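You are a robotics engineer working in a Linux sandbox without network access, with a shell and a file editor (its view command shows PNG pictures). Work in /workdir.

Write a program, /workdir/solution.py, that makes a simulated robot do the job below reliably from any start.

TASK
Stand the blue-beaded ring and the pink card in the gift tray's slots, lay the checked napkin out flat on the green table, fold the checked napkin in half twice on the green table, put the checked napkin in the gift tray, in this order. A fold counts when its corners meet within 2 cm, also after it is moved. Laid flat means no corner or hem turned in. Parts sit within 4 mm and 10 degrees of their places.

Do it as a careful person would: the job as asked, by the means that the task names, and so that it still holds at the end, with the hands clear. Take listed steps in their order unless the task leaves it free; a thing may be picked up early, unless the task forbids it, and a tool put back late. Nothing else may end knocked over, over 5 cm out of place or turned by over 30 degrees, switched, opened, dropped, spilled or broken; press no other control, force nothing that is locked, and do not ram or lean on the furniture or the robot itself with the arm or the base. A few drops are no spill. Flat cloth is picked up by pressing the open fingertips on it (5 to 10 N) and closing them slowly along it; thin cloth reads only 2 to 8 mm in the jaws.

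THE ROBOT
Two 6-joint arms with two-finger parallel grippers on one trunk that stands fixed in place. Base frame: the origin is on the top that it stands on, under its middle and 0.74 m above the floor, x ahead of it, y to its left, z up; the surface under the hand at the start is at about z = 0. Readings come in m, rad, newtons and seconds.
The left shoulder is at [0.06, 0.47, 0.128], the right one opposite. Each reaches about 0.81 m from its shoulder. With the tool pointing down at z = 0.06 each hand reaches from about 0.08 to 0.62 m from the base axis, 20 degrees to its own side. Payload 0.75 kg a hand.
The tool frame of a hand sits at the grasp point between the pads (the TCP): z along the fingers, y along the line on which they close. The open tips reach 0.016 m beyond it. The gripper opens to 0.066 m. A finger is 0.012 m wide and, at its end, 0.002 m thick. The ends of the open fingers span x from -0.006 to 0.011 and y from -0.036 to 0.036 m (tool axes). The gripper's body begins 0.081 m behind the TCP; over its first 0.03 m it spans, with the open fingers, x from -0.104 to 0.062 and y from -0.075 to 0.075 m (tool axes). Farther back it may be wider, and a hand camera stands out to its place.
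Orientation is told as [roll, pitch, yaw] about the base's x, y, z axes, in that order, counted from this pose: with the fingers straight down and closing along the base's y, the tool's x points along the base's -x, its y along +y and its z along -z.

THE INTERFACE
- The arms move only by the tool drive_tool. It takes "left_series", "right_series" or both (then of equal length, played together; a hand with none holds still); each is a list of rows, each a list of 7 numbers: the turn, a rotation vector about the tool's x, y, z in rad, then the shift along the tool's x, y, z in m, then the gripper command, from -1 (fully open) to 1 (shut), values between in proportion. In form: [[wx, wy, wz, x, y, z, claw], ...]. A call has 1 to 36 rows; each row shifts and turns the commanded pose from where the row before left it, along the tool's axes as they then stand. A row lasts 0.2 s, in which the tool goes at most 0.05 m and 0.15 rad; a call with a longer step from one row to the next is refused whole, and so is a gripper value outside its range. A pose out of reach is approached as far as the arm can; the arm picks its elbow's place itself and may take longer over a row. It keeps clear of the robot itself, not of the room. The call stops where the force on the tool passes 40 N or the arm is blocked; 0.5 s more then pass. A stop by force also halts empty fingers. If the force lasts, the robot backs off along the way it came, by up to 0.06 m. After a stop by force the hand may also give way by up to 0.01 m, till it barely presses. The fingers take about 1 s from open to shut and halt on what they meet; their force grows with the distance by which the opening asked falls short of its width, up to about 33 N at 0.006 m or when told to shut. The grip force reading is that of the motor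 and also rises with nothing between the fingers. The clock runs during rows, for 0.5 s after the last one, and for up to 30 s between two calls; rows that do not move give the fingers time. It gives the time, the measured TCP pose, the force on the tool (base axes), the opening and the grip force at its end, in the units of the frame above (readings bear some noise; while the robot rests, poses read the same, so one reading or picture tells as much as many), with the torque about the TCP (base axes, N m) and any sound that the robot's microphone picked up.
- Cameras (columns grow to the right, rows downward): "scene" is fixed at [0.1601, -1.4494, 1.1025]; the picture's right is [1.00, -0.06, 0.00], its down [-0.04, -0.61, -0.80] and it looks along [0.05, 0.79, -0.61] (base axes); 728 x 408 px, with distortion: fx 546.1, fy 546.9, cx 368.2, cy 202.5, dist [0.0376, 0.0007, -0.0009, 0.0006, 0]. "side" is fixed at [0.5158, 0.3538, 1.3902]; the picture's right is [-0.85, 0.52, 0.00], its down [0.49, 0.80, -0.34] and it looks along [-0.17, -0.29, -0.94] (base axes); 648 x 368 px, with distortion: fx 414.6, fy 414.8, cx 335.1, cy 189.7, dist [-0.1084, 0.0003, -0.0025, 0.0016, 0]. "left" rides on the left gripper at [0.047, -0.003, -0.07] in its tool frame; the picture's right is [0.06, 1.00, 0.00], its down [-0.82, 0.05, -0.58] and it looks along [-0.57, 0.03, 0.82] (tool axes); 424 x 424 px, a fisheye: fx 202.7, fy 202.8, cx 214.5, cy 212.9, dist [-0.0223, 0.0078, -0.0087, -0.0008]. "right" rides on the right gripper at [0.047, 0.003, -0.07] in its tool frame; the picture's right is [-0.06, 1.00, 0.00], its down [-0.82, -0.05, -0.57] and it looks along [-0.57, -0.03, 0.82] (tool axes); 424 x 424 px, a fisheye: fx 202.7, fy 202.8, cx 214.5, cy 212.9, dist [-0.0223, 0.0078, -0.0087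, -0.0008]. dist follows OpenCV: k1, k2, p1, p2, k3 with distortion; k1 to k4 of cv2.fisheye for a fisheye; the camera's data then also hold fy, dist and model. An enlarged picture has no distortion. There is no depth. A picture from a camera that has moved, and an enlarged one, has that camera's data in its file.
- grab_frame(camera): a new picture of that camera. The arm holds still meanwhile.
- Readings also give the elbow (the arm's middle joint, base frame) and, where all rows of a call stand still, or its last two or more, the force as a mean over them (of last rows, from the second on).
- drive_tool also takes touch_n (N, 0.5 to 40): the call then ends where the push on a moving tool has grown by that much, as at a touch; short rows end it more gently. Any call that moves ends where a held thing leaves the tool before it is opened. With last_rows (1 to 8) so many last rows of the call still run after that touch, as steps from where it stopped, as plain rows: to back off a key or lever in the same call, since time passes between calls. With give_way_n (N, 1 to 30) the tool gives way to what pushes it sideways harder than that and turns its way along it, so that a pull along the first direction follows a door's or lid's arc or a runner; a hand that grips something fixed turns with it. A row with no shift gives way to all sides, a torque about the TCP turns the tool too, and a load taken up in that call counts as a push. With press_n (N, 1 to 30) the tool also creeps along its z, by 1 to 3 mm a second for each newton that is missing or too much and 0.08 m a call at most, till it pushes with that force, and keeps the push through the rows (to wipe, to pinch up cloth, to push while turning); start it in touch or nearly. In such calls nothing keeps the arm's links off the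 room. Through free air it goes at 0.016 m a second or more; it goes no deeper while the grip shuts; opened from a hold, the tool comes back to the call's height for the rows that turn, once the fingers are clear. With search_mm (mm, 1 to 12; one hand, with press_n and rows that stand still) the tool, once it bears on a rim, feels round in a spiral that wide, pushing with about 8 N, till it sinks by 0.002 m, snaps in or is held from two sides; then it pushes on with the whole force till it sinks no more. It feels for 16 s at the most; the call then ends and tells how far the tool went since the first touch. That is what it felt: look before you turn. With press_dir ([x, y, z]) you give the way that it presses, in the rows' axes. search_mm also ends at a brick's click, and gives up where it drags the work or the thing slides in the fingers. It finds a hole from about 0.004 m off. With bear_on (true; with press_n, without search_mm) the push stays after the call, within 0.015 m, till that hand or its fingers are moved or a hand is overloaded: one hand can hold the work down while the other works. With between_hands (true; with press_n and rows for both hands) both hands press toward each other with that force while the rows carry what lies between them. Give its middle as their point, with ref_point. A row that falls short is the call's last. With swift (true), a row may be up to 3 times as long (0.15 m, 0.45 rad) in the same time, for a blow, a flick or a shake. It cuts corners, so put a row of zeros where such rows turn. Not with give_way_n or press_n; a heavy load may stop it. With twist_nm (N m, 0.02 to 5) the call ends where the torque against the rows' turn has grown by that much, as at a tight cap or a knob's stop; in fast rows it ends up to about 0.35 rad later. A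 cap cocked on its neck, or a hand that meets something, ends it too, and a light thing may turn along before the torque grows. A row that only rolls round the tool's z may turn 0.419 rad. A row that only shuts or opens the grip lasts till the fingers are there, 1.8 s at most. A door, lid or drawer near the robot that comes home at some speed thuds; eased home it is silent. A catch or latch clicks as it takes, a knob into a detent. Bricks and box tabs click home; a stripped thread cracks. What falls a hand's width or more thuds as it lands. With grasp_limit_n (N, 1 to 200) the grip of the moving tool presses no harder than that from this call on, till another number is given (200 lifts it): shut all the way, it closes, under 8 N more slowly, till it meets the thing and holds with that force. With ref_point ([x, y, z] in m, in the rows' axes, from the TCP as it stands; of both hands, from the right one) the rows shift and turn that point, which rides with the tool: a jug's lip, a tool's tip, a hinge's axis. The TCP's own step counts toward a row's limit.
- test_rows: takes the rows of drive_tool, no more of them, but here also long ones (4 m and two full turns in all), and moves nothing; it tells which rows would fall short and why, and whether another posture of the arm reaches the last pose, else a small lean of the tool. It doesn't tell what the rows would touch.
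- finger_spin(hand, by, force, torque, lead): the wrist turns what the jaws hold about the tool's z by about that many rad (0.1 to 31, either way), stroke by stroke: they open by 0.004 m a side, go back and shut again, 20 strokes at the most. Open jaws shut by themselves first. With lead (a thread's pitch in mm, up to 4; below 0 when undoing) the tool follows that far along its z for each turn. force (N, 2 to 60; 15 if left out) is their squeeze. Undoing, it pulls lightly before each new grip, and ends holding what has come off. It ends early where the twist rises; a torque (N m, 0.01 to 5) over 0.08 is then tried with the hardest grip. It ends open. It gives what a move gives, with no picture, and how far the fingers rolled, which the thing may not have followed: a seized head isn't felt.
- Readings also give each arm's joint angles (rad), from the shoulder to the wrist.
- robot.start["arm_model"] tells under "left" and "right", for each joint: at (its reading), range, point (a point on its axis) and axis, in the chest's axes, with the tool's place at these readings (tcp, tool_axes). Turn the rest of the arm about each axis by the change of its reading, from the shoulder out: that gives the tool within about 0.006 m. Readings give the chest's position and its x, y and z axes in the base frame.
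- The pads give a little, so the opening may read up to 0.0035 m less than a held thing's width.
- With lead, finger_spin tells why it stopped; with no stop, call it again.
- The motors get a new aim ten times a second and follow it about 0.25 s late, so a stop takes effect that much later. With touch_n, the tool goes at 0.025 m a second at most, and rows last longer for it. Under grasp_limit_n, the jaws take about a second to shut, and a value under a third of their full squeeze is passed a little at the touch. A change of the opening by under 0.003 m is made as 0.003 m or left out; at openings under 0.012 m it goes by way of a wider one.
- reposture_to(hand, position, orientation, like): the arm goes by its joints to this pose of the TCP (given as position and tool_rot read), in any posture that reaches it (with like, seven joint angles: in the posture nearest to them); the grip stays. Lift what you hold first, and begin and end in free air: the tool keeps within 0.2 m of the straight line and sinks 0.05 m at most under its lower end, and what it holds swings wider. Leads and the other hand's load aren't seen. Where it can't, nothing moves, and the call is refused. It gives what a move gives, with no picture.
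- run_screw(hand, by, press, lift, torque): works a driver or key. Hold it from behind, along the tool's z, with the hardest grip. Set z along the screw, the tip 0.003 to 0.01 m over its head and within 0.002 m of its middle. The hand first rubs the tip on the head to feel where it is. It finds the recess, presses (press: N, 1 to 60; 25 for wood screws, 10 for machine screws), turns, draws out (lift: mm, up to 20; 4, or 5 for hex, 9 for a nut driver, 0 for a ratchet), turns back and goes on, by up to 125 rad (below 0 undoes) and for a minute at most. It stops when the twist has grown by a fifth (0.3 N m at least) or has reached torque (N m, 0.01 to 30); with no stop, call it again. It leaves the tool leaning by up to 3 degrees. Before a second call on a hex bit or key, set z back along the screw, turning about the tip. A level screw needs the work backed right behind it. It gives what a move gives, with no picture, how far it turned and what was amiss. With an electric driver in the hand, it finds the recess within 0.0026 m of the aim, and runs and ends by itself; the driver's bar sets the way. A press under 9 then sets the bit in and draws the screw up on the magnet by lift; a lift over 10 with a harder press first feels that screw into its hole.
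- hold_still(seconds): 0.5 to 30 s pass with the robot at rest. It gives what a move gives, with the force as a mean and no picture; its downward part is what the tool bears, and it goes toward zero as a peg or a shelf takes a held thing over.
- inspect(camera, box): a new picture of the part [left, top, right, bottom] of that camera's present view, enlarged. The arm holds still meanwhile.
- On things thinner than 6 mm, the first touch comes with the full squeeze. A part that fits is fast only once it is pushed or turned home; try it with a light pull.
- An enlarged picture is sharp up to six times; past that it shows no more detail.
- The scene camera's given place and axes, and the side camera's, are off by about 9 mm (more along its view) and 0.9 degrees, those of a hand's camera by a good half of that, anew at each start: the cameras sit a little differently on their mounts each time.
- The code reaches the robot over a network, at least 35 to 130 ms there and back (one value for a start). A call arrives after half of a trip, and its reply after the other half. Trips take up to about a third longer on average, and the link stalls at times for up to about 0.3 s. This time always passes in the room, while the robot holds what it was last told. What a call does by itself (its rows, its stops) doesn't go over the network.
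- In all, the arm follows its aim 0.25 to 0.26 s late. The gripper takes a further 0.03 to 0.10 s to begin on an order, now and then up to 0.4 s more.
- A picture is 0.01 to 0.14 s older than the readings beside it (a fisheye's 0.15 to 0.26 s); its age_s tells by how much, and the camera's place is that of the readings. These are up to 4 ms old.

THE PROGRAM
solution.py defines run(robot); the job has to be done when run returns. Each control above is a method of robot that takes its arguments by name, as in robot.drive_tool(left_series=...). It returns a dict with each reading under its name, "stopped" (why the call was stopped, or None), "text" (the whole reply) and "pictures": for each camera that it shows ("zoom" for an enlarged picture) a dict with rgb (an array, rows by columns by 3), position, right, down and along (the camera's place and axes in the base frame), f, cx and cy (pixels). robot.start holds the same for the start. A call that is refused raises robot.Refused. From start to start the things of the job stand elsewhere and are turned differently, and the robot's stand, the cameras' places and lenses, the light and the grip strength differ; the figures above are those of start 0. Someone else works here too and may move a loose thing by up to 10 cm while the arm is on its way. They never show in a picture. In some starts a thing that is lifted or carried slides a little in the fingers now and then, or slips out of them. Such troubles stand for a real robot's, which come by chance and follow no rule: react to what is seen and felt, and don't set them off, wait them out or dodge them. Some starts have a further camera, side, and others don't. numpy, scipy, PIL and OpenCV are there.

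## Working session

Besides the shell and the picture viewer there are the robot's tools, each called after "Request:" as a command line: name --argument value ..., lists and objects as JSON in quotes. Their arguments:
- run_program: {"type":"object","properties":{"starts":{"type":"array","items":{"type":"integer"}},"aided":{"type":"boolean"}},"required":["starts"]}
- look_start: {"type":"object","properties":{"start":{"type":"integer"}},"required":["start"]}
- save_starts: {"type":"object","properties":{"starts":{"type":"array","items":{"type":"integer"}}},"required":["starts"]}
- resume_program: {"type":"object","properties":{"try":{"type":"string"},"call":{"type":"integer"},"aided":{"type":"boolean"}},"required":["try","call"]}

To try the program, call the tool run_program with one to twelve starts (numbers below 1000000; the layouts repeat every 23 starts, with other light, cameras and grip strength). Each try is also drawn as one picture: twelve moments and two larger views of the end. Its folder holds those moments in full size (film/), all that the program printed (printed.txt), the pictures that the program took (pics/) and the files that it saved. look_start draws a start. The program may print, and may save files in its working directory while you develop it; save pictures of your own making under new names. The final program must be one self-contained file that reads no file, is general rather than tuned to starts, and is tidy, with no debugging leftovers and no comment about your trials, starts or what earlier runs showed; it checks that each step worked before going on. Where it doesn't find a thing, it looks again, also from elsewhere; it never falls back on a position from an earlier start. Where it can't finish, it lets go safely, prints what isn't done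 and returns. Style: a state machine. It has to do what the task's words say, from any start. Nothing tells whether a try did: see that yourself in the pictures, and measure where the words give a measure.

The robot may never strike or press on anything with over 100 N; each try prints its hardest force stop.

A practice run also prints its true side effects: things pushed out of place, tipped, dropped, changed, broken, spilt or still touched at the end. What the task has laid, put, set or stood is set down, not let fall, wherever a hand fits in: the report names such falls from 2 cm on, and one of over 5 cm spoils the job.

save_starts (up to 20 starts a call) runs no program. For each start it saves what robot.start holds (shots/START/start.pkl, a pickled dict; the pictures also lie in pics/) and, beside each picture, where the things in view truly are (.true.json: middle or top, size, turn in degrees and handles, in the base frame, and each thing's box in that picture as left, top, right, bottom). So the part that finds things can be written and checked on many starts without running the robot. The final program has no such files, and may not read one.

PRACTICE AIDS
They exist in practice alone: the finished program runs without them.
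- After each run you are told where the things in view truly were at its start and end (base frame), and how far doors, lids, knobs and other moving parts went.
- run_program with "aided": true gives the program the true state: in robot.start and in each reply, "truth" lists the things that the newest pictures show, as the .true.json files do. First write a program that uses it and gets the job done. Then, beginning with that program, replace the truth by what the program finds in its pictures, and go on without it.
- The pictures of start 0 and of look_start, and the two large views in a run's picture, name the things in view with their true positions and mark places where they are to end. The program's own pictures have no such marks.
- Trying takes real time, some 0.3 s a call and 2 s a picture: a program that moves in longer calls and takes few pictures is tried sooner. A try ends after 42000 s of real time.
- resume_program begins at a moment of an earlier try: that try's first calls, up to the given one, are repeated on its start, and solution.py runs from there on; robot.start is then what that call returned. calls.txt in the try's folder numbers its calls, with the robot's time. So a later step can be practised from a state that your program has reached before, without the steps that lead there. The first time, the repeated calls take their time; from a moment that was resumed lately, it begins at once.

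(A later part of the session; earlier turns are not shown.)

```bash
cd /workdir; ls; wc -l src/*; cat src/a_head.py src/b_arm.py
```

```text
bak
dev
mont.py
pics
runs
shots
show_truth.py
solution.py
src
start0
      0 src/__pycache__
    137 src/a_head.py
    207 src/b_arm.py
    127 src/c_picture.py
    166 src/d_calib.py
    263 src/e_body.py
    187 src/f_map.py
    308 src/f_things.py
    595 src/g_cloth.py
    525 src/h_parts.py
    327 src/i_job.py
   2842 total
"""Pack the gift tray: ring and card into their slots, napkin spread, folded twice and laid in.

Lengths are in metres and angles in radians, all in the base frame unless a name says otherwise.
A hand's pose has the tool's axes and lies between the fingertips.
"""
import itertools
import re
from collections import Counter, namedtuple
from contextlib import ExitStack, contextmanager

import cv2
import numpy as np
from scipy import ndimage
from scipy.optimize import least_squares
from scipy.spatial.transform import Rotation

X, Y, Z = np.eye(3)
OPEN = 0.066                                # widest opening of the jaws
TIP = np.array([0.0035, 0.0, 0.016])        # middle of the fingertips, in the tool frame
DOWN = np.diag([-1.0, 1.0, -1.0])           # tool axes with the fingers straight down


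HOOK = [lambda *a, **k: None]  # dev
LOG = lambda *a, **k: HOOK[0](*a, **k)  # dev


class Trouble(Exception):
    """A step did not work out."""


class Unseen(Trouble):
    """A thing is not in the pictures."""


class NoWay(Trouble):
    """A move was not made, for lack of reach or room."""


class Stopped(Trouble):
    """The robot ended a move early."""


class Lost(Stopped):
    """What a hand held has left it."""


# ---------------------------------------------------------------------------- geometry

Pose = namedtuple("Pose", "p R")


def norm(v):
    return np.linalg.norm(v, axis=-1)


def unit(v):
    v = np.asarray(v, float)
    return v / np.maximum(norm(v), 1e-12)[..., None]


def rot(w):
    return cv2.Rodrigues(np.asarray(w, float))[0]


def rotvec(R):
    return Rotation.from_matrix(R).as_rotvec()


def nearest_rotation(M):
    u, _, v = np.linalg.svd(M)
    return u @ v


def wrap(angle, period=2 * np.pi):
    return (angle + period / 2) % period - period / 2


def heading(angle):
    return np.array([np.cos(angle), np.sin(angle), 0.0])


def bearing(v):
    return np.arctan2(v[1], v[0])


def at_height(p, z):
    return np.array([p[0], p[1], z], float)


def attitude(yaw, lean=0.0, toward=None):
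    """Tool axes turned by yaw about the vertical, the fingers leaning toward a bearing."""
    toward = yaw if toward is None else toward
    return rot(lean * heading(toward - np.pi / 2)) @ rot(yaw * Z) @ DOWN


def yaw_of(R):
    """The yaw that attitude() takes to give these axes."""
    M = R @ DOWN
    return np.arctan2(M[1, 0] - M[0, 1], M[0, 0] + M[1, 1])


def compose(a, b):
    """Pose b, told in a's axes, in the frame that a is told in."""
    return Pose(a.p + a.R @ b.p, a.R @ b.R)


def inverse(a):
    return Pose(-a.R.T @ a.p, a.R.T)


def shifted(pose, by):
    return Pose(pose.p + by, pose.R)


def backed(pose, by):
    """A hand's pose, drawn back along its fingers."""
    return shifted(pose, -by * pose.R[:, 2])


def blend(a, b, t):
    return Pose(a.p + (b.p - a.p) * t, rot(rotvec(b.R @ a.R.T) * t) @ a.R)


def outside(beyond):
    """Distance from a solid, given how far a point lies beyond its faces."""
    return norm(np.maximum(beyond, 0)) + np.minimum(beyond.max(-1), 0)


def drum_distance(centre, size, points):
    """Distance from an upright drum of some radius and height."""
    return outside(np.stack([norm((points - centre)[..., :2]), points[..., 2]], -1) - size)


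def rectangle(centre, yaw, size, z):
    """Corners, counter-clockwise, of a level rectangle whose first side runs along yaw."""
    signs = np.array([[-1, -1], [1, -1], [1, 1], [-1, 1]]) * np.asarray(size) / 2
    return at_height(centre, z) + signs @ [heading(yaw), heading(yaw + np.pi / 2)]
from a_head import *

# ---------------------------------------------------------------------------- arms


class Arm:
    """One arm: its kinematics, the errors of its readings, and what it was last told."""

    JOINTS = [0, 1, 3, 4, 5, 6]
    # Spread of the errors: joint zeros, place and tilt of the base, place and turn of the camera.
    SPREAD = np.array([0.03] * 6 + [0.003] * 3 + [0.003] * 2 + [0.006] * 3 + [0.007] * 3)
    STIFFNESS = np.array([200.0, 400.0, 190.0, 50.0, 50.0, 20.0])       # of the joints, N m per rad
    # Balls that enclose the gripper's body and camera: x, y, z from the fingertips, and radius.
    HAND = np.array([[0.045, 0.0, -0.09, 0.025], [-0.09, 0.0, -0.112, 0.022], [-0.045, 0.0, -0.125, 0.035],
                     [0.0, 0.055, -0.12, 0.03], [0.0, -0.055, -0.12, 0.03], [0.0, 0.0, -0.14, 0.045]])
    FINGER = np.array([[-0.005, 0.016, -0.068, 0.026], [-0.003, 0.011, -0.04, 0.018], [-0.001, 0.005, -0.015, 0.011]])
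    SOLID = 16                                                          # so many balls come before the fingers'
    NO_BALLS = np.zeros((0, 4))
    # The robot keeps these balls of the hand out of a drum of this radius and height round the arm's base.
    ENVELOPE = np.array([[x, side * y, z, radius] for side in (1, -1) for x, y, z, radius in (
        (-0.006, 0.034, -0.054, 0.023), (-0.067, 0.028, -0.117, 0.022), (0.029, 0.038, -0.102, 0.024))])
    DRUM = np.array([0.117, 0.083])

    def __init__(self, start, name):
        self.name = name
        self.side = 1 if name == "left" else -1
        model = start["arm_model"][name]
        chest, axes = np.array(start["chest position"]), np.array(start["chest axes"])
        self.zero = np.array(model["at"])[self.JOINTS]
        self.limits = np.array(model["range"])[self.JOINTS]
        self.points = np.array(model["point"])[self.JOINTS] @ axes + chest
        self.axes = unit(np.array(model["axis"])[self.JOINTS] @ axes)
        R = nearest_rotation((np.array(model["tool_axes"]) @ axes).T)
        self.tool = Pose(np.array(model["tcp"]) @ axes + chest + R @ TIP, R)
        self.shoulder = self.points[1]
        self.errors = np.zeros(len(self.SPREAD))
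        self.read(start)
        self.mount = compose(inverse(self.reading), camera_pose(start["pictures"][name]))
        self.bias, self.push = np.zeros(6), np.zeros(3)
        self.berth = 0.008                  # that the hand gives the drum
        self.cargo = None                   # the rigid thing in the hand
        self.width = OPEN if self.gap > OPEN - 0.003 else self.gap
        self.take_reading_as_command()

    @contextmanager
    def supposing(self, width):
        """Lets a plan try out other openings and cargo."""
        kept, self.width = (self.width, self.cargo), width
        try:
            yield
        finally:
            self.width, self.cargo = kept

    def read(self, reply):
        R = Rotation.from_euler("xyz", reply[self.name + "_tool_rot"]).as_matrix() @ DOWN
        self.reading = Pose(reply[self.name + "_position"] + R @ TIP, R)
        self.q = self.joints_of(self.reading, np.array(reply[self.name + "_joint angles"])[self.JOINTS])
        self.gap = reply[self.name + "_grip_width"]
        self.force = np.array(reply.get(self.name + "_mean force", reply[self.name + "_force"]))

    def take_reading_as_command(self):
        self.command, self.goal, self.way = self.reading, self.q, np.zeros(6)

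    def chain(self, q):
        """Tool pose, and a point and the direction of each joint's axis, at these joint angles."""
        R, t = np.eye(3), np.zeros(3)
        points, axes = np.empty((6, 3)), np.empty((6, 3))
        for j in range(6):
            points[j], axes[j] = R @ self.points[j] + t, R @ self.axes[j]
            R = R @ rot(self.axes[j] * (q[j] - self.zero[j]))
            t = points[j] - R @ self.points[j]
        return Pose(R @ self.tool.p + t, R @ self.tool.R), points, axes

    def invert(self, pose, seed):
        """Joint angles next to the seed that come nearest to a pose, and by how much they miss it."""
        q = np.array(seed, float)
        for _ in range(25):
            (p, R), points, axes = self.chain(q)
            miss = np.r_[pose.p - p, 0.2 * rotvec(pose.R @ R.T)]
            if norm(miss) < 1e-6:
                break
            J = np.r_[np.cross(axes, p - points).T, 0.2 * axes.T]
            step = np.linalg.solve(J.T @ J + 1e-6 * np.eye(6), J.T @ miss)
            q += step * min(1.0, 0.5 / np.abs(step).max())
        return q, norm(miss)

    def joints_of(self, reading, seed):
        q, miss = self.invert(reading, seed)
        return q if miss < 1e-4 and np.abs(q - seed).max() < 0.005 else np.array(seed)

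    def pose_at(self, q, errors=None):
        """Where the tool truly is when the joints read q."""
        e = self.errors if errors is None else errors
        p, R = self.chain(q + e[:6])[0]
        tilt = rot([e[9], e[10], 0.0])
        return Pose(self.shoulder + tilt @ (p - self.shoulder) + e[6:9], tilt @ R)

    def mount_with(self, errors):
        return Pose(self.mount.p + errors[11:14], rot(errors[14:17]) @ self.mount.R)

    def camera_at(self, q, errors=None):
        e = self.errors if errors is None else errors
        return compose(self.pose_at(q, e), self.mount_with(e))

    @property
    def parked(self):
        """Joint angles at which the arm is out of the other one's way."""
        return self.solve(self.upright(np.array([0.34, 0.44 * self.side, 0.24]), -0.5 * self.side))

    @property
    def load(self):
        """Balls round the cargo."""
        return self.cargo.balls if self.cargo else self.NO_BALLS

    @property
    def pose(self):
        return self.pose_at(self.q)

    @property
    def aim(self):
        return self.pose_at(self.goal)

    def balls(self, q):
        """Centres and radii of balls that enclose the arm, its fingers and its load."""
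        (p, R), points, axes = self.chain(q + self.errors[:6])
        shoulder, elbow, wrist = points[[1, 2, 4]]
        knee = elbow + 0.06 * np.sign(self.axes[1] @ np.cross(self.tool.p - self.shoulder, Z)) * unit(
            np.cross(axes[1], elbow - shoulder))
        finger = self.FINGER + [0, self.width / 2, 0, 0]
        hand = np.r_[self.HAND, finger, finger * [1, -1, 1, 1], self.load]
        centres = np.r_[np.linspace(shoulder, knee, 5)[1:], np.linspace(elbow, wrist, 6), p + hand[:, :3] @ R.T]
        return centres, np.r_[[0.045] * 10, hand[:, 3]]

    def posture_for(self, pose):
        """A first guess of the joint angles: elbow up, forearm unrolled, wrist bent down."""
        out = pose.p - 0.216 * pose.R[:, 2] - self.shoulder
        sense = self.axes[0, 2]
        q = np.array([sense * bearing(out), 0.0, 1.5, 0.0, 1.5, 0.0])
        R = self.chain(q)[0].R
        swing = np.cross(R[:, 2], pose.R[:, 2])
        R = rot(unit(swing) * np.arctan2(norm(swing), R[:, 2] @ pose.R[:, 2])) @ R
        q[5] = np.sign(self.axes[5] @ self.tool.R[:, 2]) * rotvec(R.T @ pose.R)[2]
        return q

    def solve(self, pose, seed=None):
        """The joint readings at which the tool truly has this pose, or None if it can't."""
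        e = self.errors
        untilt = rot([-e[9], -e[10], 0.0])
        ideal = Pose(self.shoulder + untilt @ (pose.p - self.shoulder - e[6:9]), untilt @ pose.R)
        q, miss = self.invert(ideal, self.posture_for(ideal) if seed is None else seed + e[:6])
        q -= e[:6]
        if seed is None:
            q[5] = wrap(q[5])
        return q if miss < 1e-4 and self.margin(q) > 0 else None

    def upright(self, tip, yaw, least=0.0):
        """The pose at a point that leans outward no more than the arm needs to reach it."""
        upper, fore, hand = norm(np.diff([self.shoulder, self.points[2], self.points[4], self.tool.p], axis=0))
        out, leans = tip - self.shoulder, np.arange(least, 1.75, 0.02)
        far, high = norm(out[:2]) - hand * np.sin(leans), out[2] + hand * np.cos(leans)
        span = np.hypot(far, high)
        dip = np.arccos(np.clip((span ** 2 + fore ** 2 - upper ** 2) / (2 * span * fore), -1, 1))
        bend = np.pi / 2 - leans + np.arctan2(high, far) - dip
        strain = np.maximum(span - upper - fore + 0.036, 0) * 30 + np.maximum(bend - self.limits[4, 1] + 0.2, 0)
        return Pose(np.asarray(tip, float), attitude(yaw, leans[np.argmin(strain + 0.3 * leans)], bearing(out)))

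    def margin(self, q):
        """How far a posture is from the joints' ends, a straight elbow, a straight wrist and the arm's base."""
        ends = min((q - self.limits[:, 0]).min(), (self.limits[:, 1] - q).min()) - 0.05
        p, R = self.chain(q)[0]
        base = drum_distance(self.shoulder, self.DRUM, p + self.ENVELOPE[:, :3] @ R.T) - self.ENVELOPE[:, 3]
        return min(ends, q[2] - 0.4, q[4] - 0.2, 20 * (base.min() - self.berth))

    def lead(self, q):
        """By how much the joints' command has to lead them against sag and friction, and to push."""
        (p, _), points, axes = self.chain(q)
        reach = norm((points[4] - self.shoulder)[:2])
        sag = np.array([0.0, -0.05 * reach, -0.0045, 0.0, -0.0015, 0.0])
        friction = np.array([0.0033, 0.009 + 0.018 * reach, 0.006, 0.0025, 0.003, 0.005])
        return self.bias + sag + self.way * friction + np.cross(axes, p - points) @ self.push / self.STIFFNESS

    def learn(self):
        """At rest in free air: take up a part of what the joints that moved fell short of their goal."""
        short = 0.6 * np.clip(self.goal - self.q, -0.02, 0.02) * (np.abs(self.way) == 1)
        self.bias, self.goal = self.bias + short, self.goal - short

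    def order(self, q, width):
        """The pose to command next, so that the joints go to q, and the gripper's value for this width."""
        self.way = np.clip(self.way + (q - self.goal) / 0.001, -1, 1)
        self.goal, self.width = q, width
        self.command = self.chain(q + self.lead(q))[0]
        return self.command, np.clip(1 - 2 * width / OPEN, -1, 1)


def drive_row(old, new, claw):
    shift, turn = compose(inverse(old), new)
    return [float(v) for v in np.r_[rotvec(turn), shift + TIP - turn @ TIP, claw]]


def rows_between(a, b, step, turn):
    """How many rows it takes from one pose to another."""
    return int(max(1, np.ceil(norm(b.p - a.p) / step), np.ceil(norm(rotvec(b.R @ a.R.T)) / turn)))


def camera_pose(data):
    axes = np.array([data["right"], data["down"], data["along"]], float)
    return Pose(np.array(data["position"], float), nearest_rotation(axes.T))wc: src/__pycache__: Is a directory
```

```bash
cd /workdir; cat src/e_body.py
```

```text
from d_calib import *

# ---------------------------------------------------------------------------- motion

ROW_SHIFT, ROW_TURN, ROWS = 0.038, 0.125, 36    # longest row that is planned, and rows in a call
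CEILING = 0.075                                 # hands that travel keep above this
ARM_BASE = np.array([0.1, 0.08])                # radius and height of the room that an arm's base takes
NEAR_MISS = re.compile(r"\(row (\d+):[^)]*short by 0\.0(0[0-3]\d*)? m and 0\.0([0-6]\d*)? rad")     # a row that is passed over

Box = namedtuple("Box", "centre yaw size top")
Choice = namedtuple("Choice", "cost pose q")


def box_distance(box, points):
    local = (points - at_height(box.centre, 0)) @ rot(box.yaw * Z)
    return outside(np.abs(local) - [box.size[0] / 2, box.size[1] / 2, box.top])


class Room:
    """What the arms have to keep clear of. Walls may rise from the table's far and left edges."""

    def __init__(self, shoulders):
        self.shoulders = shoulders
        self.table = np.array([0.0, 0.72, 0.57, 0.07, 0.6])
        self.frames, self.homes = {}, {}    # of the loose things: where they are, and where they were first grasped
        self.boxes = {"mast": Box(-0.02 * X, 0.0, (0.09, 0.045), 1.0),
                      "mast's foot": Box(np.zeros(3), 0.0, (0.1, 0.1), 0.1)}

    def distance(self, points, skip=()):
        """How far points are from the walls and the things on the table."""
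        gaps = [self.table[1 + k] - 0.005 - points @ heading(self.table[0] + k * np.pi / 2) for k in (0, 1)]
        gaps += [drum_distance(shoulder, ARM_BASE, points) for shoulder in self.shoulders]
        return np.min(gaps + [box_distance(box, points) for name, box in self.boxes.items() if name not in skip], axis=0)

    def on_table(self, points):
        """How far points are inside the table's edges."""
        return np.min([self.table[1 + k] - points @ heading(self.table[0] + k * np.pi / 2) for k in range(4)], axis=0)

    def gaps(self, balls, skip=()):
        """Least gap of an arm's balls to the room, and to the table, which its fingers may touch."""
        centres, radii = balls
        return (self.distance(centres, skip) - radii).min(), (centres[:, 2] - radii)[:Arm.SOLID].min()

    def clearance(self, balls, skip=()):
        return min(self.gaps(balls, skip))


def gap_between(balls, others):
    return (norm(balls[0][:, None] - others[0]) - balls[1][:, None] - others[1]).min()


class Body:
    """Moves both arms by poses that the hands truly are to have, and takes pictures."""

    def __init__(self, robot):
        self.robot = robot
        self.left, self.right = self.arms = [Arm(robot.start, name) for name in ("left", "right")]
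        self.room = Room([arm.shoulder for arm in self.arms])
        self.greens = {}

    def other(self, arm):
        return self.right if arm is self.left else self.left

    def note(self, reply):
        for arm in self.arms:
            arm.read(reply)
        return reply

    def synchronise(self, arm):
        """Make the arm's commanded pose known, by sending it to where it is."""
        p, R = arm.reading
        turn = Rotation.from_matrix(R @ DOWN).as_euler("xyz")
        arm.take_reading_as_command()
        self.note(self.robot.reposture_to(hand=arm.name, position=(p - R @ TIP).tolist(),
                                          orientation=turn.tolist(), like=np.insert(arm.q, 2, 0.0).tolist()))

    def gaps(self, postures, skip=()):
        """Gap between the arms at these joint angles, and of each to the room, the table and the ceiling."""
        balls = {arm: arm.balls(postures.get(arm, arm.goal)) for arm in self.arms}
        return np.array([[1.0 if "arms" in skip else gap_between(*balls.values()) - 0.01, *self.room.gaps(balls[arm], skip),
                          (balls[arm][0][:, 2] - balls[arm][1]).min() - CEILING] for arm in postures])

    def clearance(self, postures, skip=()):
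        return self.gaps(postures, skip)[:, :3].min()

    def ranked(self, arm, poses, costs=None, skip=()):
        """Those poses that the arm has reach and room for, with their cost and joint angles, easiest first."""
        choices = []
        for pose, cost in zip(poses, np.zeros(len(poses)) if costs is None else costs):
            q = arm.solve(pose)
            room = -1 if q is None else self.room.clearance(arm.balls(q), skip=skip)
            if room > 0.003:
                cost += (np.exp(-room / 0.015) + np.exp(-arm.margin(q) / 0.15) + 0.5 * (1 + pose.R[2, 2])
                         + 0.05 * norm(q - arm.goal) + 0.03 * q[5] ** 2)
                choices.append(Choice(cost, pose, q))
        return sorted(choices, key=lambda choice: choice.cost)

    def play(self, tracks, free=True, **options):
        """Run tracks, each a list of joint angles and openings; a short one waits at its end."""
        series, marks, length = {arm: [] for arm in tracks}, [], max(len(track) for track in tracks.values())
        for i in range(length):
            steps = {arm: (arm.command, *arm.order(*track[min(i, len(track) - 1)])) for arm, track in tracks.items()}
            parts = max(rows_between(old, new, 0.047, 0.145) for old, new, _ in steps.values())
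            marks += [i] * parts
            for arm, (old, new, claw) in steps.items():
                poses = [blend(old, new, k / parts) for k in range(parts + 1)]
                series[arm] += [drive_row(a, b, claw) for a, b in zip(poses, poses[1:])]
        for first in range(0, len(marks), ROWS):
            reply = self.note(self.robot.drive_tool(
                **{arm.name + "_series": rows[first:first + ROWS] for arm, rows in series.items()}, **options))
            if reply["stopped"] or "approached as far as" in reply["text"]:
                for arm in tracks:
                    arm.berth += 0.005 * ("the robot's body" in reply["text"])
                    self.synchronise(arm)
                near_miss = not reply["stopped"] and NEAR_MISS.search(reply["text"])
                if near_miss:
                    done = marks[first + int(near_miss[1]) - 1] + 1
                    rest = {arm: track[done:] or track[-1:] for arm, track in tracks.items()}
                    return self.play(rest, free, **options) if done < length else None
                for arm in tracks:
                    arm.push = np.zeros(3)
                why = reply["stopped"] or "a row fell short"
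                raise Lost(why) if "left the tool" in why else Stopped(why)
        for arm in tracks if free else ():
            arm.learn()

    def plan(self, paths, starts, step=ROW_SHIFT, skip=()):
        """Joint angles, row by row, that take the hands in straight lines through equally long lists of poses."""
        corners = {arm: [arm.pose_at(starts[arm])] + list(path) for arm, path in paths.items()}
        least = min(0.0, self.clearance(starts, skip=skip) - 0.002)
        rows = [starts]
        for k in range(min(map(len, paths.values()))):
            count = max(rows_between(*corner[k:k + 2], step, ROW_TURN) for corner in corners.values())
            for t in np.arange(1, count + 1) / count:
                poses = {arm: blend(*corner[k:k + 2], t) for arm, corner in corners.items()}
                rows.append({arm: arm.solve(pose, rows[-1][arm]) for arm, pose in poses.items()})
                if any(q is None for q in rows[-1].values()) or self.clearance(rows[-1], skip=skip) < least:
                    raise NoWay(f"no way through {[pose.p.round(2).tolist() for pose in poses.values()]}")
        return {arm: [row[arm] for row in rows[1:]] for arm in paths}

    def run(self, plans, widths=None, rest=0, **options):
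        self.play({arm: [(q, (widths or {}).get(arm, arm.width)) for q in plan + plan[-1:] * rest]
                   for arm, plan in plans.items()}, **options)

    def follow(self, paths, step=ROW_SHIFT, skip=(), **options):
        self.run(self.plan(paths, {arm: arm.goal for arm in paths}, step, skip), **options)

    def move(self, poses, **options):
        self.follow({arm: [pose] for arm, pose in poses.items()}, **options)

    def swing(self, stops):
        """Joint angles, row by row, that pass through these postures with each joint at an even pace."""
        rows = []
        for a, b in zip(stops, stops[1:]):
            ways = [[arm.pose_at(q) for q in np.linspace(a[arm], b[arm], 7)] for arm in a]
            pace = max(max(norm(v.p - u.p) / ROW_SHIFT, norm(rotvec(v.R @ u.R.T)) / ROW_TURN)
                       for way in ways for u, v in zip(way, way[1:]))
            count = max(1, int(np.ceil(6 * pace)))
            rows += [{arm: a[arm] + (b[arm] - a[arm]) * (i + 1) / count for arm in a} for i in range(count)]
        return rows

    def detours(self, starts, ends):
        """Lists of postures to pass through, the simplest first."""
        def raised(postures, by, apart):
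            found = {arm: arm.solve(arm.upright(pose.p + by * Z + apart * arm.side * Y, yaw_of(pose.R)), q)
                     for arm, q in postures.items() for pose in [arm.pose_at(q)]}
            return {arm: postures[arm] if q is None else q for arm, q in found.items()}

        yield []
        lifts = [(raised(starts, *way), raised(ends, *way)) for way in ((0.06, 0), (0.06, 0.1), (0.15, 0))]
        for first, last in lifts:
            yield from ([first], [last], [first, last])
            for arm in starts if len(starts) > 1 else ():
                yield [first, {**first, arm: last[arm]}, last]
        aside = {arm: np.r_[arm.parked[:5], (starts[arm][5] + ends[arm][5]) / 2] for arm in starts}
        for (first, _), (_, last) in itertools.product(lifts[1:], repeat=2):
            for arm in starts:
                yield [first, {**first, arm: aside[arm]}, {**last, arm: aside[arm]}, last]
            yield [first, aside, last]
        rng = np.random.default_rng(0)
        for _ in range(60):
            via = {arm: (first[arm] + last[arm]) / 2 + rng.normal(0, 0.35, 6) * [1, 1, 1, 0.5, 1, 1] for arm in starts}
            if all(arm.margin(q) > 0 for arm, q in via.items()):
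                yield from ([via], [first, via, last])

    def travel(self, postures, widths=None, rest=1, skip=()):
        """Take the arms to these joint angles by a way that is well clear of everything."""
        starts = {arm: arm.goal for arm in postures}
        at_start, at_end = (self.gaps(stop, skip) - 0.003 for stop in (starts, postures))
        for vias in self.detours(starts, postures):
            rows = self.swing([starts, *vias, postures])
            if all((self.gaps(row, skip) > np.minimum(at_start + 0.003 * i, at_end + 0.003 * (len(rows) - 1 - i))
                    .clip(None, [0.012, 0.015, 0.02, 0.02])).all() for i, row in enumerate(rows)):
                return self.run({arm: [row[arm] for row in rows] for arm in postures}, widths, rest)
        raise NoWay("no free way for the arms")

    def alone(self, arm, q):
        """Postures for this arm at q, with the other one out of the way."""
        return {arm: q, self.other(arm): self.other(arm).parked}

    def settle(self, poses, tolerance=0.001, tries=3, skip=()):
        """Move in free air, and correct till the fingertips are within a tolerance."""
        for _ in range(tries):
            poses = {arm: pose for arm, pose in poses.items() if norm(arm.pose.p - pose.p) > tolerance}
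            if poses:
                self.move(poses, rest=1, skip=skip)

    def bear_down(self, arms, force):
        """From just above, lower the fingertips till they sink no more, and press with this force."""
        for arm in arms:
            arm.push = -force * Z
        for _ in range(10):
            heights = {arm: arm.pose.p[2] for arm in arms}
            self.play({arm: [(arm.goal, arm.width)] * 2 for arm in arms}, free=False)
            arms = [arm for arm in arms if heights[arm] - arm.pose.p[2] > 0.0008]
            if not arms:
                return
            for arm in arms:
                sunk = shifted(arm.chain(arm.goal)[0], (arm.pose.p[2] - heights[arm]) * Z)
                arm.goal = arm.invert(sunk, arm.goal)[0]
        raise Trouble("the fingertips found nothing to bear on")

    def grip(self, widths, pace=None, **options):
        """Set the openings; with a pace, by about so much in each row."""
        count = 1 if pace is None else max(1, int(max(abs(w - arm.width) for arm, w in widths.items()) / pace))
        self.play({arm: [(arm.goal + 0.0003 * ((count - 1 - i) % 2), arm.width + (w - arm.width) * (i + 1) / count)
                         for i in range(count)] for arm, w in widths.items()}, free=False, **options)

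    def look(self, arm):
        data = self.robot.grab_frame(camera=arm.name)["pictures"][arm.name]
        return Picture(arm, data, self.greens.get(arm))

    def zoom(self, arm, point, radius):
        """An enlarged picture of a ball around a point."""
        view = View(self.robot.start["pictures"][arm.name], arm.camera_at(arm.q))
        half = view.focal[0] * min(np.arctan2(radius, norm(point - view.p)), 0.64)
        box = np.clip(view.project(point) + [[-half], [half]], 0, 2 * view.centre.min())
        data = self.robot.inspect(camera=arm.name, box=[int(v) for v in box.ravel()])["pictures"]["zoom"]
        return Picture(arm, data, self.greens.get(arm))


# Tips' x, y (toward the arm's own side) and z, the tool's yaw (inward) and lean, and the lean's bearing.
SURVEY = {"left": [(0.38, 0.33, 0.24, 0.3, 0.0, 0.3), (0.33, 0.34, 0.18, -0.9, 0.0, 0.0),
                   (0.36, 0.25, 0.16, 0.9, -0.3, 0.9), (0.30, 0.22, 0.20, 2.3, -0.1, 0.9),
                   (0.24, 0.12, 0.17, 2.6, 0.2, 2.0), (0.33, 0.00, 0.20, 1.5, 0.35, 1.2),
                   (0.42, -0.08, 0.15, 1.3, 0.75, 1.0), (0.27, -0.12, 0.16, 1.0, 0.7, 1.2)],
          "right": [(0.36, 0.16, 0.22, 0.9, 0.3, 0.9), (0.27, 0.14, 0.17, 2.4, 0.0, 0.9),
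                    (0.26, 0.36, 0.24, 0.0, -0.2, 0.5), (0.38, 0.30, 0.14, -0.7, 0.0, 0.0),
                    (0.31, 0.32, 0.17, 0.9, -0.35, 0.6), (0.45, 0.36, 0.19, 0.1, -0.1, 0.3),
                    (0.33, 0.42, 0.20, -1.4, 0.2, -0.8), (0.42, 0.42, 0.13, 2.0, 0.3, 1.5)]}


def survey(body, higher):
    """Pictures of the table from a round of postures, raised by so much."""
    pictures = []
    for stop in zip(*(SURVEY[arm.name] for arm in body.arms)):
        postures = {}
        for arm, (x, y, z, yaw, lean, toward) in zip(body.arms, stop):
            postures[arm] = arm.solve(Pose(np.array([x, arm.side * y, z + higher]),
                                           attitude(-arm.side * yaw, lean, -arm.side * toward)))
        body.travel(postures, widths=dict.fromkeys(body.arms, OPEN))
        pictures += [body.look(arm) for arm in body.arms]
    return pictures
```

```bash
cd /workdir; sed -n 1,330p src/g_cloth.py
```

```text
from f_map import *

# ---------------------------------------------------------------------------- handling the napkin

HOVER = 0.08
TOUCH = 0.005               # height of fingertips that just touch the cloth
DEEP_BITE = 0.048           # the jaws' opening for a pinch through all layers
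FOLD_BITE = 0.054           # and for one in which a finger pushes an edge up against the other one
BENCH = np.array([0.34, 0.0, 0.0])                      # where both hands work with ease
WORK = Box(np.array([0.38, 0.01, 0.0]), 0.0, (0.52, 0.42), 1.0)     # what the napkin sweeps over
SCOOP = 0.95                # lean of the fingers when one of them slips under an edge
# The arc of the second fold: how far the hand is short of the far hem, its height, and the share of its lean that is left.
PAGE_ARC = [(0.253, 0.07, 0.68), (0.211, 0.122, 0.42), (0.16, 0.139, 0.2), (0.083, 0.117, 0), (0.048, 0.058, 0), (0.033, 0.017, 0)]
V = {}  # dev

# The left hand's poses at its pinch and raised, the way out from the spine, the right hand's way in and its joint angles.
Clasp = namedtuple("Clasp", "pin raised outward entry q")

# For the flat, the halved and the quartered napkin: the ranges of its long and its short sides, how far its outline
# may stray from them, and how far it may stay from their corners.
OUTLINES = [([(0.33, 0.36), (0.33, 0.36)], 0.007, 0.008),
            ([(0.33, 0.354), (0.16, 0.18)], 0.0055, 0.014),
            ([(0.16, 0.184), (0.155, 0.184)], 0.005, 0.015)]


def overview(body, centre):
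    """Look at the table round a point, with each hand that gets near enough."""
    postures, lookers = {arm: arm.parked for arm in body.arms}, []
    for arm in body.arms:
        poses, costs = [], []
        for out, aside, z in itertools.product((0, 0.05, 0.1, 0.17, 0.25, 0.35), (0.14, 0.2), (0.3, 0.34)):
            near = at_height(centre, z) + arm.side * aside * Y
            tip = near + out * unit(at_height(arm.shoulder - near, 0))
            aim = at_height(centre, 0) + arm.side * 0.05 * Y - tip
            poses.append(Pose(tip, attitude(bearing(tip - arm.shoulder), np.arctan2(norm(aim[:2]), z), bearing(aim))))
            costs.append(2 * norm(aim[:2]))
        for choice in body.ranked(arm, poses, costs):
            if body.clearance({**postures, arm: choice.q}) > 0.02:
                postures[arm] = choice.q
                lookers.append(arm)
                break
    body.travel(postures, widths=dict.fromkeys(body.arms, OPEN))
    return [body.look(arm) for arm in lookers]


def see_napkin(body, near):
    """The napkin from above. It is looked for round a point first, and then all over the table."""
    for place in (near, BENCH, BENCH + 0.33 * Y, BENCH - 0.33 * Y, BENCH - 0.25 * X):
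        try:
            top = TopView(overview(body, place), body.room)
        except Unseen:
            continue
        if norm(top.middle - place) < 0.12 and top.hidden < 0.02:
            return top
        return TopView(overview(body, top.middle), body.room)
    raise Trouble("the napkin is nowhere to be seen")


def level_choices(body, arm, tip, yaws, costs):
    """Poses at a point that have both fingertips level, easiest first."""
    out = tip - arm.shoulder
    ways = [(Pose(tip, attitude(yaw, lean)), cost) for yaw, cost in zip(yaws, costs)
            for lean in np.arange(-0.75, 0.76, 0.15) if lean * np.cos(yaw - bearing(out)) > -0.2 or norm(out[:2]) < 0.45]
    return body.ranked(arm, *zip(*ways), skip=["bed"])


def pinch_choices(body, arm, grip, askew=(0, 0.25, -0.25)):
    turns = np.tile(askew, 2)
    with arm.supposing(DEEP_BITE):
        return level_choices(body, arm, at_height(grip.p, TOUCH),
                             grip.across + np.repeat([0.5, -0.5], len(askew)) * np.pi + turns, 1.5 * np.abs(turns))


def compatible(body, choices):
    """A choice for each of one or two hands, such that the arms keep apart; with their cost, easiest first."""
    balls = {arm: [arm.balls(choice.q) for choice in choices[arm]] for arm in choices}
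    sets = []
    for picks in itertools.product(*(zip(choices[arm], balls[arm]) for arm in choices)):
        chosen, hulls = zip(*picks)
        gap = gap_between(*hulls) - 0.012 if len(hulls) > 1 else 1.0
        if gap > 0:
            sets.append((sum(choice.cost for choice in chosen) + np.exp(-gap / 0.02), dict(zip(choices, chosen))))
    return sorted(sets, key=lambda option: option[0])


def hovering(arm, pose, height=HOVER):
    above = shifted(pose, height * Z)
    return above if arm.solve(above) is not None else arm.upright(above.p, yaw_of(pose.R))


def holds_cloth(arm):
    return arm.cargo is None and arm.width < 0.001 and arm.gap > 0.0007


def approach(body, poses, bite):
    """Take the hands to above these poses, any other hand out of the way."""
    postures = {arm: arm.solve(hovering(arm, poses[arm])) if arm in poses else arm.parked for arm in body.arms}
    body.travel(postures, widths=dict.fromkeys(poses, bite))


def press(body, poses, force):
    """Lower the open fingertips onto the cloth at these poses."""
    body.move({arm: shifted(pose, 0.01 * Z) for arm, pose in poses.items()}, step=0.025, rest=1, skip=["bed"])
    body.move(poses, step=0.008, rest=1, free=False, skip=["bed"])
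    body.bear_down(list(poses), force)
    LOG('press', poses)


def lift(body, arms, by=0.018):
    """Raise the shut jaws a little, and make sure that they hold the cloth."""
    for arm in arms:
        arm.push = np.zeros(3)
    body.move({arm: hovering(arm, arm.aim, by) for arm in arms}, step=0.004, free=False, skip=["bed", "arms"])
    LOG('lifted', arms)
    if not all(map(holds_cloth, arms)):
        raise Trouble("a pinch came up empty")


def before_nip(poses, bite, ways):
    return {arm: shifted(pose, bite / 2 * ways[arm]) for arm, pose in poses.items()} if ways else poses


def check_nip(body, choices, bite, ways):
    """Make sure that the hands have a way down to a pinch, and through it."""
    starts = before_nip({arm: choice.pose for arm, choice in choices.items()}, bite, ways)
    with ExitStack() as stack:
        for arm in choices:
            stack.enter_context(arm.supposing(bite))
        body.plan({arm: [shifted(start, -0.004 * Z), shifted(start, 0.01 * Z), hovering(arm, start)] for arm, start in starts.items()},
                  {arm: choice.q for arm, choice in choices.items()}, 0.025, ["bed"] + ["arms"] * (len(choices) == 1))


def nip(body, poses, bite, ways=None):
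    """Pinch the cloth at these poses; with ways, only the finger that lies toward its hand's way moves."""
    starts = before_nip(poses, bite, ways)
    approach(body, starts, bite)
    press(body, starts, 4)
    if ways:
        work_jaws(body, ways, 0.0)
    else:
        body.grip(dict.fromkeys(poses, 0.0), pace=0.006)
    LOG('shut', poses)


def pinch(body, poses, bite=BITE, ways=None):
    nip(body, poses, bite, ways)
    lift(body, list(poses))


def work_jaws(body, ways, width):
    """Open or shut the jaws, slowly; of each hand only the finger that lies toward its way moves."""
    count = max(1, int(max(abs(width - arm.width) for arm in ways) / 0.007))
    widths = {arm: np.linspace(arm.width, width, count + 1)[1:] for arm in ways}
    paths = {arm: [shifted(arm.aim, way * (w - arm.width) / 2) for w in widths[arm]] for arm, way in ways.items()}
    plans = body.plan(paths, {arm: arm.goal for arm in ways}, skip=["bed"])
    body.play({arm: list(zip(plans[arm], widths[arm])) for arm in ways}, free=False)


def withdraw(body, arms, width=None):
    """Raise the hands off the cloth: straight up, or else back along their fingers or toward their shoulders."""
    for arm in arms:
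        arm.push = np.zeros(3)
    for clear in (hovering, lambda arm, pose: backed(pose, HOVER),
                  lambda arm, pose: shifted(pose, HOVER * Z + 0.04 * unit(arm.shoulder - pose.p)),
                  lambda arm, pose: arm.upright(pose.p + HOVER * Z, yaw_of(pose.R), 0.4)):
        try:
            return body.follow({arm: [shifted(arm.aim, 0.015 * Z), clear(arm, shifted(arm.aim, 0.005 * Z))] for arm in arms},
                               step=0.025, skip=["bed"], widths=width and dict.fromkeys(arms, width))
        except NoWay:
            continue
    raise NoWay("the hands can't be raised")


def release(body, arms):
    body.grip(dict.fromkeys(arms, DEEP_BITE), pace=0.008)
    withdraw(body, arms)


def lean_of(pose):
    """The lean that attitude() takes to give a pose with level fingertips."""
    return np.arctan2(pose.R[:, 2] @ heading(yaw_of(pose.R)), -pose.R[2, 2])


def slide(body, grips, goal, turn, height=TOUCH, widen=0.0):
    """Press the open fingertips on the cloth, and slide it along the table till their middle is at a goal.

    On the way the hands turn round their middle, and move apart by a share of their distance."""
    middle = np.mean([grip.p for grip in grips.values()], axis=0)

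    def tip(arm, t):
        return at_height(middle + t * (goal - middle) + (1 + t * widen) * rot(t * turn * Z) @ (grips[arm].p - middle), height)

    for _, firsts in compatible(body, {arm: pinch_choices(body, arm, grip)[:12] for arm, grip in grips.items()})[:16]:
        yaws = {arm: yaw_of(first.pose.R) for arm, first in firsts.items()}
        for _, lasts in compatible(body, {arm: level_choices(body, arm, tip(arm, 1), [yaws[arm] + turn], [0.0]) for arm in grips})[:2]:
            paths = {arm: [Pose(tip(arm, t), attitude(yaws[arm] + t * turn, (1 - t) * lean_of(firsts[arm].pose) + t * lean_of(last.pose)))
                           for t in np.linspace(0, 1, 7)] for arm, last in lasts.items()}
            try:
                body.plan(paths, {arm: first.q for arm, first in firsts.items()}, skip=["arms"] * (len(grips) == 1))
            except NoWay:
                continue
            starts = {arm: path[0] for arm, path in paths.items()}
            approach(body, starts, DEEP_BITE if len(grips) > 1 else OPEN)
            press(body, starts, 4)
            body.follow({arm: [shifted(pose, (arm.aim.p[2] - height) * Z) for pose in path[1:]] for arm, path in paths.items()},
                        step=0.012, free=False)
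            LOG('slid')
            return withdraw(body, list(grips))
    raise NoWay("the hands can't slide the napkin there")


def lower_cloth(body, arms):
    """Bring hands that hold the cloth down to the table: straight down, or else toward the bench."""
    for other in set(body.arms) - set(arms):
        body.travel({other: other.parked})
    offset = at_height(BENCH - np.mean([arm.pose.p for arm in arms], axis=0), 0)
    for share in (0.0, 0.5, 1.0):
        try:
            return body.move({arm: arm.upright(at_height(arm.pose.p + share * offset, 0.015), yaw_of(arm.pose.R), 0.3)
                              for arm in arms}, step=0.025, free=False, skip=["bed"])
        except NoWay:
            continue


def carried(ways, least=0.0, spacing=0.08):
    """Upright poses along equally long lists of points and yaws, one list for each arm."""
    paths = {arm: [] for arm in ways}
    for k in range(len(next(iter(ways.values()))) - 1):
        count = int(max(norm(way[k + 1][0] - way[k][0]) for way in ways.values()) / spacing) + 1
        for arm, way in ways.items():
            (a, u), (b, v) = way[k:k + 2]
            paths[arm] += [arm.upright(a + (b - a) * t, u + (v - u) * t, least) for t in np.arange(1, count + 1) / count]
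    return paths


def staleness(point, used):
    """How near a point is to places where pinches led nowhere."""
    return sum(np.exp(-(norm((point - other)[:2]) / 0.035) ** 2) for other in used)


def trail_lines(body, arm):
    """Where the far corner of a trailed napkin may come to lie, and the way it is trailed; best first."""
    x, y, angle = np.array(list(itertools.product(np.arange(0.2, 0.56, 0.03), np.arange(-0.12, 0.13, 0.03),
                                                  np.arange(0, 2 * np.pi, 0.15)))).T
    tails, alongs = np.c_[x, y, 0 * x], np.c_[np.cos(angle), np.sin(angle), 0 * x]
    covered = (tails[:, None] + np.array([0, 0.13, 0.13, 0.28, 0.28, 0.45])[:, None] * alongs[:, None]
               + np.array([0, 0.11, -0.11, 0.07, -0.07, 0])[:, None] * np.cross(Z, alongs)[:, None])
    cost = (20 * np.maximum(0.035 - body.room.distance(covered).min(1), 0)
            + 8 * np.maximum(norm((covered[:, -1] - arm.shoulder)[:, :2]) - 0.58, 0)
            + 8 * np.maximum(norm((tails - arm.shoulder)[:, :2]) - 0.55, 0)
            + 8 * np.maximum(0.15 - covered[..., 0].min(1), 0) + 4 * norm(tails + 0.08 * alongs - [0.31, 0, 0]))
    return [(tails[i], alongs[i]) for i in np.argsort(cost)[:3]]


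def plan_trail(body, top, used):
    """A pinch, and a path that lifts the napkin by it and trails it out across the table."""
    lines = {arm: trail_lines(body, arm) for arm in body.arms}
    for corner in sorted(top.corners(), key=lambda corner: 0.15 * staleness(corner.p - 0.04 * corner.outward, used)
                         - norm(corner.p - top.middle) - 0.1 * corner.true):
        grips = (Grip(corner.p - bite * corner.outward, bearing(corner.outward) + turn)
                 for bite in np.arange(0.03, 0.09, 0.004) for turn in (np.pi / 2, 0))
        grip = next(filter(top.has_room, grips), None)
        for arm in sorted(body.arms, key=lambda arm: norm(corner.p - arm.shoulder) - 0.2 * arm.side) if grip else ():
            for choice, (tail, along) in itertools.product(pinch_choices(body, arm, grip)[:6], lines[arm]):
                yaw = yaw_of(choice.pose.R)
                last = yaw + wrap(bearing(along) - bearing(corner.outward))
                over = at_height((grip.p + top.middle) / 2, 0.2)
                way = [(at_height(grip.p, 0.03), yaw), (over, yaw), (at_height(top.middle, 0.47), (3 * yaw + last) / 4),
                       (at_height(tail - 0.03 * along, 0.49), last), (at_height(tail + 0.03 * along, 0.4), last),
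                       (at_height(tail + 0.4 * along, 0.03), last), (at_height(tail + 0.43 * along, TOUCH + 0.003), last)]
                path = carried({arm: way})
                try:
                    body.plan(path, {arm: choice.q}, 0.08, skip=["arms", "bed"])
                    return {arm: choice.pose}, path
                except NoWay:
                    continue
    raise Trouble("no corner of the napkin is within reach")


class Lay:
    """Lifts the napkin by two points and lays it down behind the hands, which come down by a run toward the point edge.

    So much cloth as hang is below them, and is dragged from its first touch on. In a neat lay they end with
    their fingertips level."""

    def __init__(self, body, choices, middle, turn, edge, hang, run, neat=True, lengthwise=False):
        self.body, self.edge, self.ahead, self.neat = body, edge, unit(run), neat
        self.poses = {arm: choice.pose for arm, choice in choices.items()}
        self.ways = lengthwise and outward(self.poses)
        check_nip(body, choices, DEEP_BITE, self.ways)
        left, right = (self.poses[arm].p for arm in body.arms)
        self.span, angle, start = norm(left - right), bearing(left - right), (left + right) / 2
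        self.yaws = {arm: yaw_of(pose.R) - angle for arm, pose in self.poses.items()}
        self.square, high = angle + turn, 1.25 * hang + 0.025
        aloft = at_height(edge - 0.5 * run, high)
        self.up = [(start + 0.02 * Z, angle), (at_height((start + middle) / 2, 0.5 * hang), angle),
                   (at_height((middle + aloft) / 2, high - 0.05), angle + turn / 2), (aloft, self.square)]
        self.down = self.up[-1:] + [(at_height(edge - share * run, z), self.square) for share, z in (
            (0.88, high), (0.96, high - 0.01), (0.99, high - 0.025), (1.0, hang + 0.035), (0.985, hang + 0.029),
            (0.95, hang + 0.023), (0.89, hang + 0.013), (0.65, 0.9 * hang), (0.42, 0.68 * hang), (0.2, 0.025 + 0.27 * hang))]
        plans = body.plan(self.abreast(self.up, self.span), {arm: choice.q for arm, choice in choices.items()}, 0.033)
        self.descent(self.span, {arm: plan[-1] for arm, plan in plans.items()})

    def abreast(self, stops, span):
        """Paths of both hands, a span apart, through a list of their middle and the bearing from right to left."""
        return carried({arm: [(middle + arm.side * span / 2 * heading(angle), self.yaws[arm] + angle)
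                              for middle, angle in stops] for arm in self.body.arms}, np.interp(span, (0.16, 0.28), (0.55, 0.0)))

    def descent(self, span, starts):
        """Joint angles that lay the cloth down, and leave room for a stroke ahead."""
        body = self.body
        if not self.neat:
            return body.plan(self.abreast(self.down + [(self.edge + 0.018 * Z, self.square)], span), starts, 0.028)
        ends = {arm: level_choices(body, arm, self.edge + (TOUCH + 0.001) * Z + arm.side * span / 2 * heading(self.square),
                                   [self.yaws[arm] + self.square], [0.0]) for arm in body.arms}
        for _, choices in compatible(body, ends)[:4]:
            paths = self.abreast(self.down, span)
            for arm, choice in choices.items():
                paths[arm] += [shifted(choice.pose, z * Z + by * self.ahead) for by, z in ((-0.015, 0.022), (0.004, 0.01), (0, 0))]
            try:
                plans = body.plan(paths, starts, 0.028)
                body.plan({arm: [shifted(path[-1], 0.04 * self.ahead)] for arm, path in paths.items()},
                          {arm: plan[-1] for arm, plan in plans.items()})
                return plans
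            except NoWay:
                continue
        raise NoWay("the hands can't lay the napkin down there")

    def apart(self):
        return norm(self.body.left.pose.p - self.body.right.pose.p)
```

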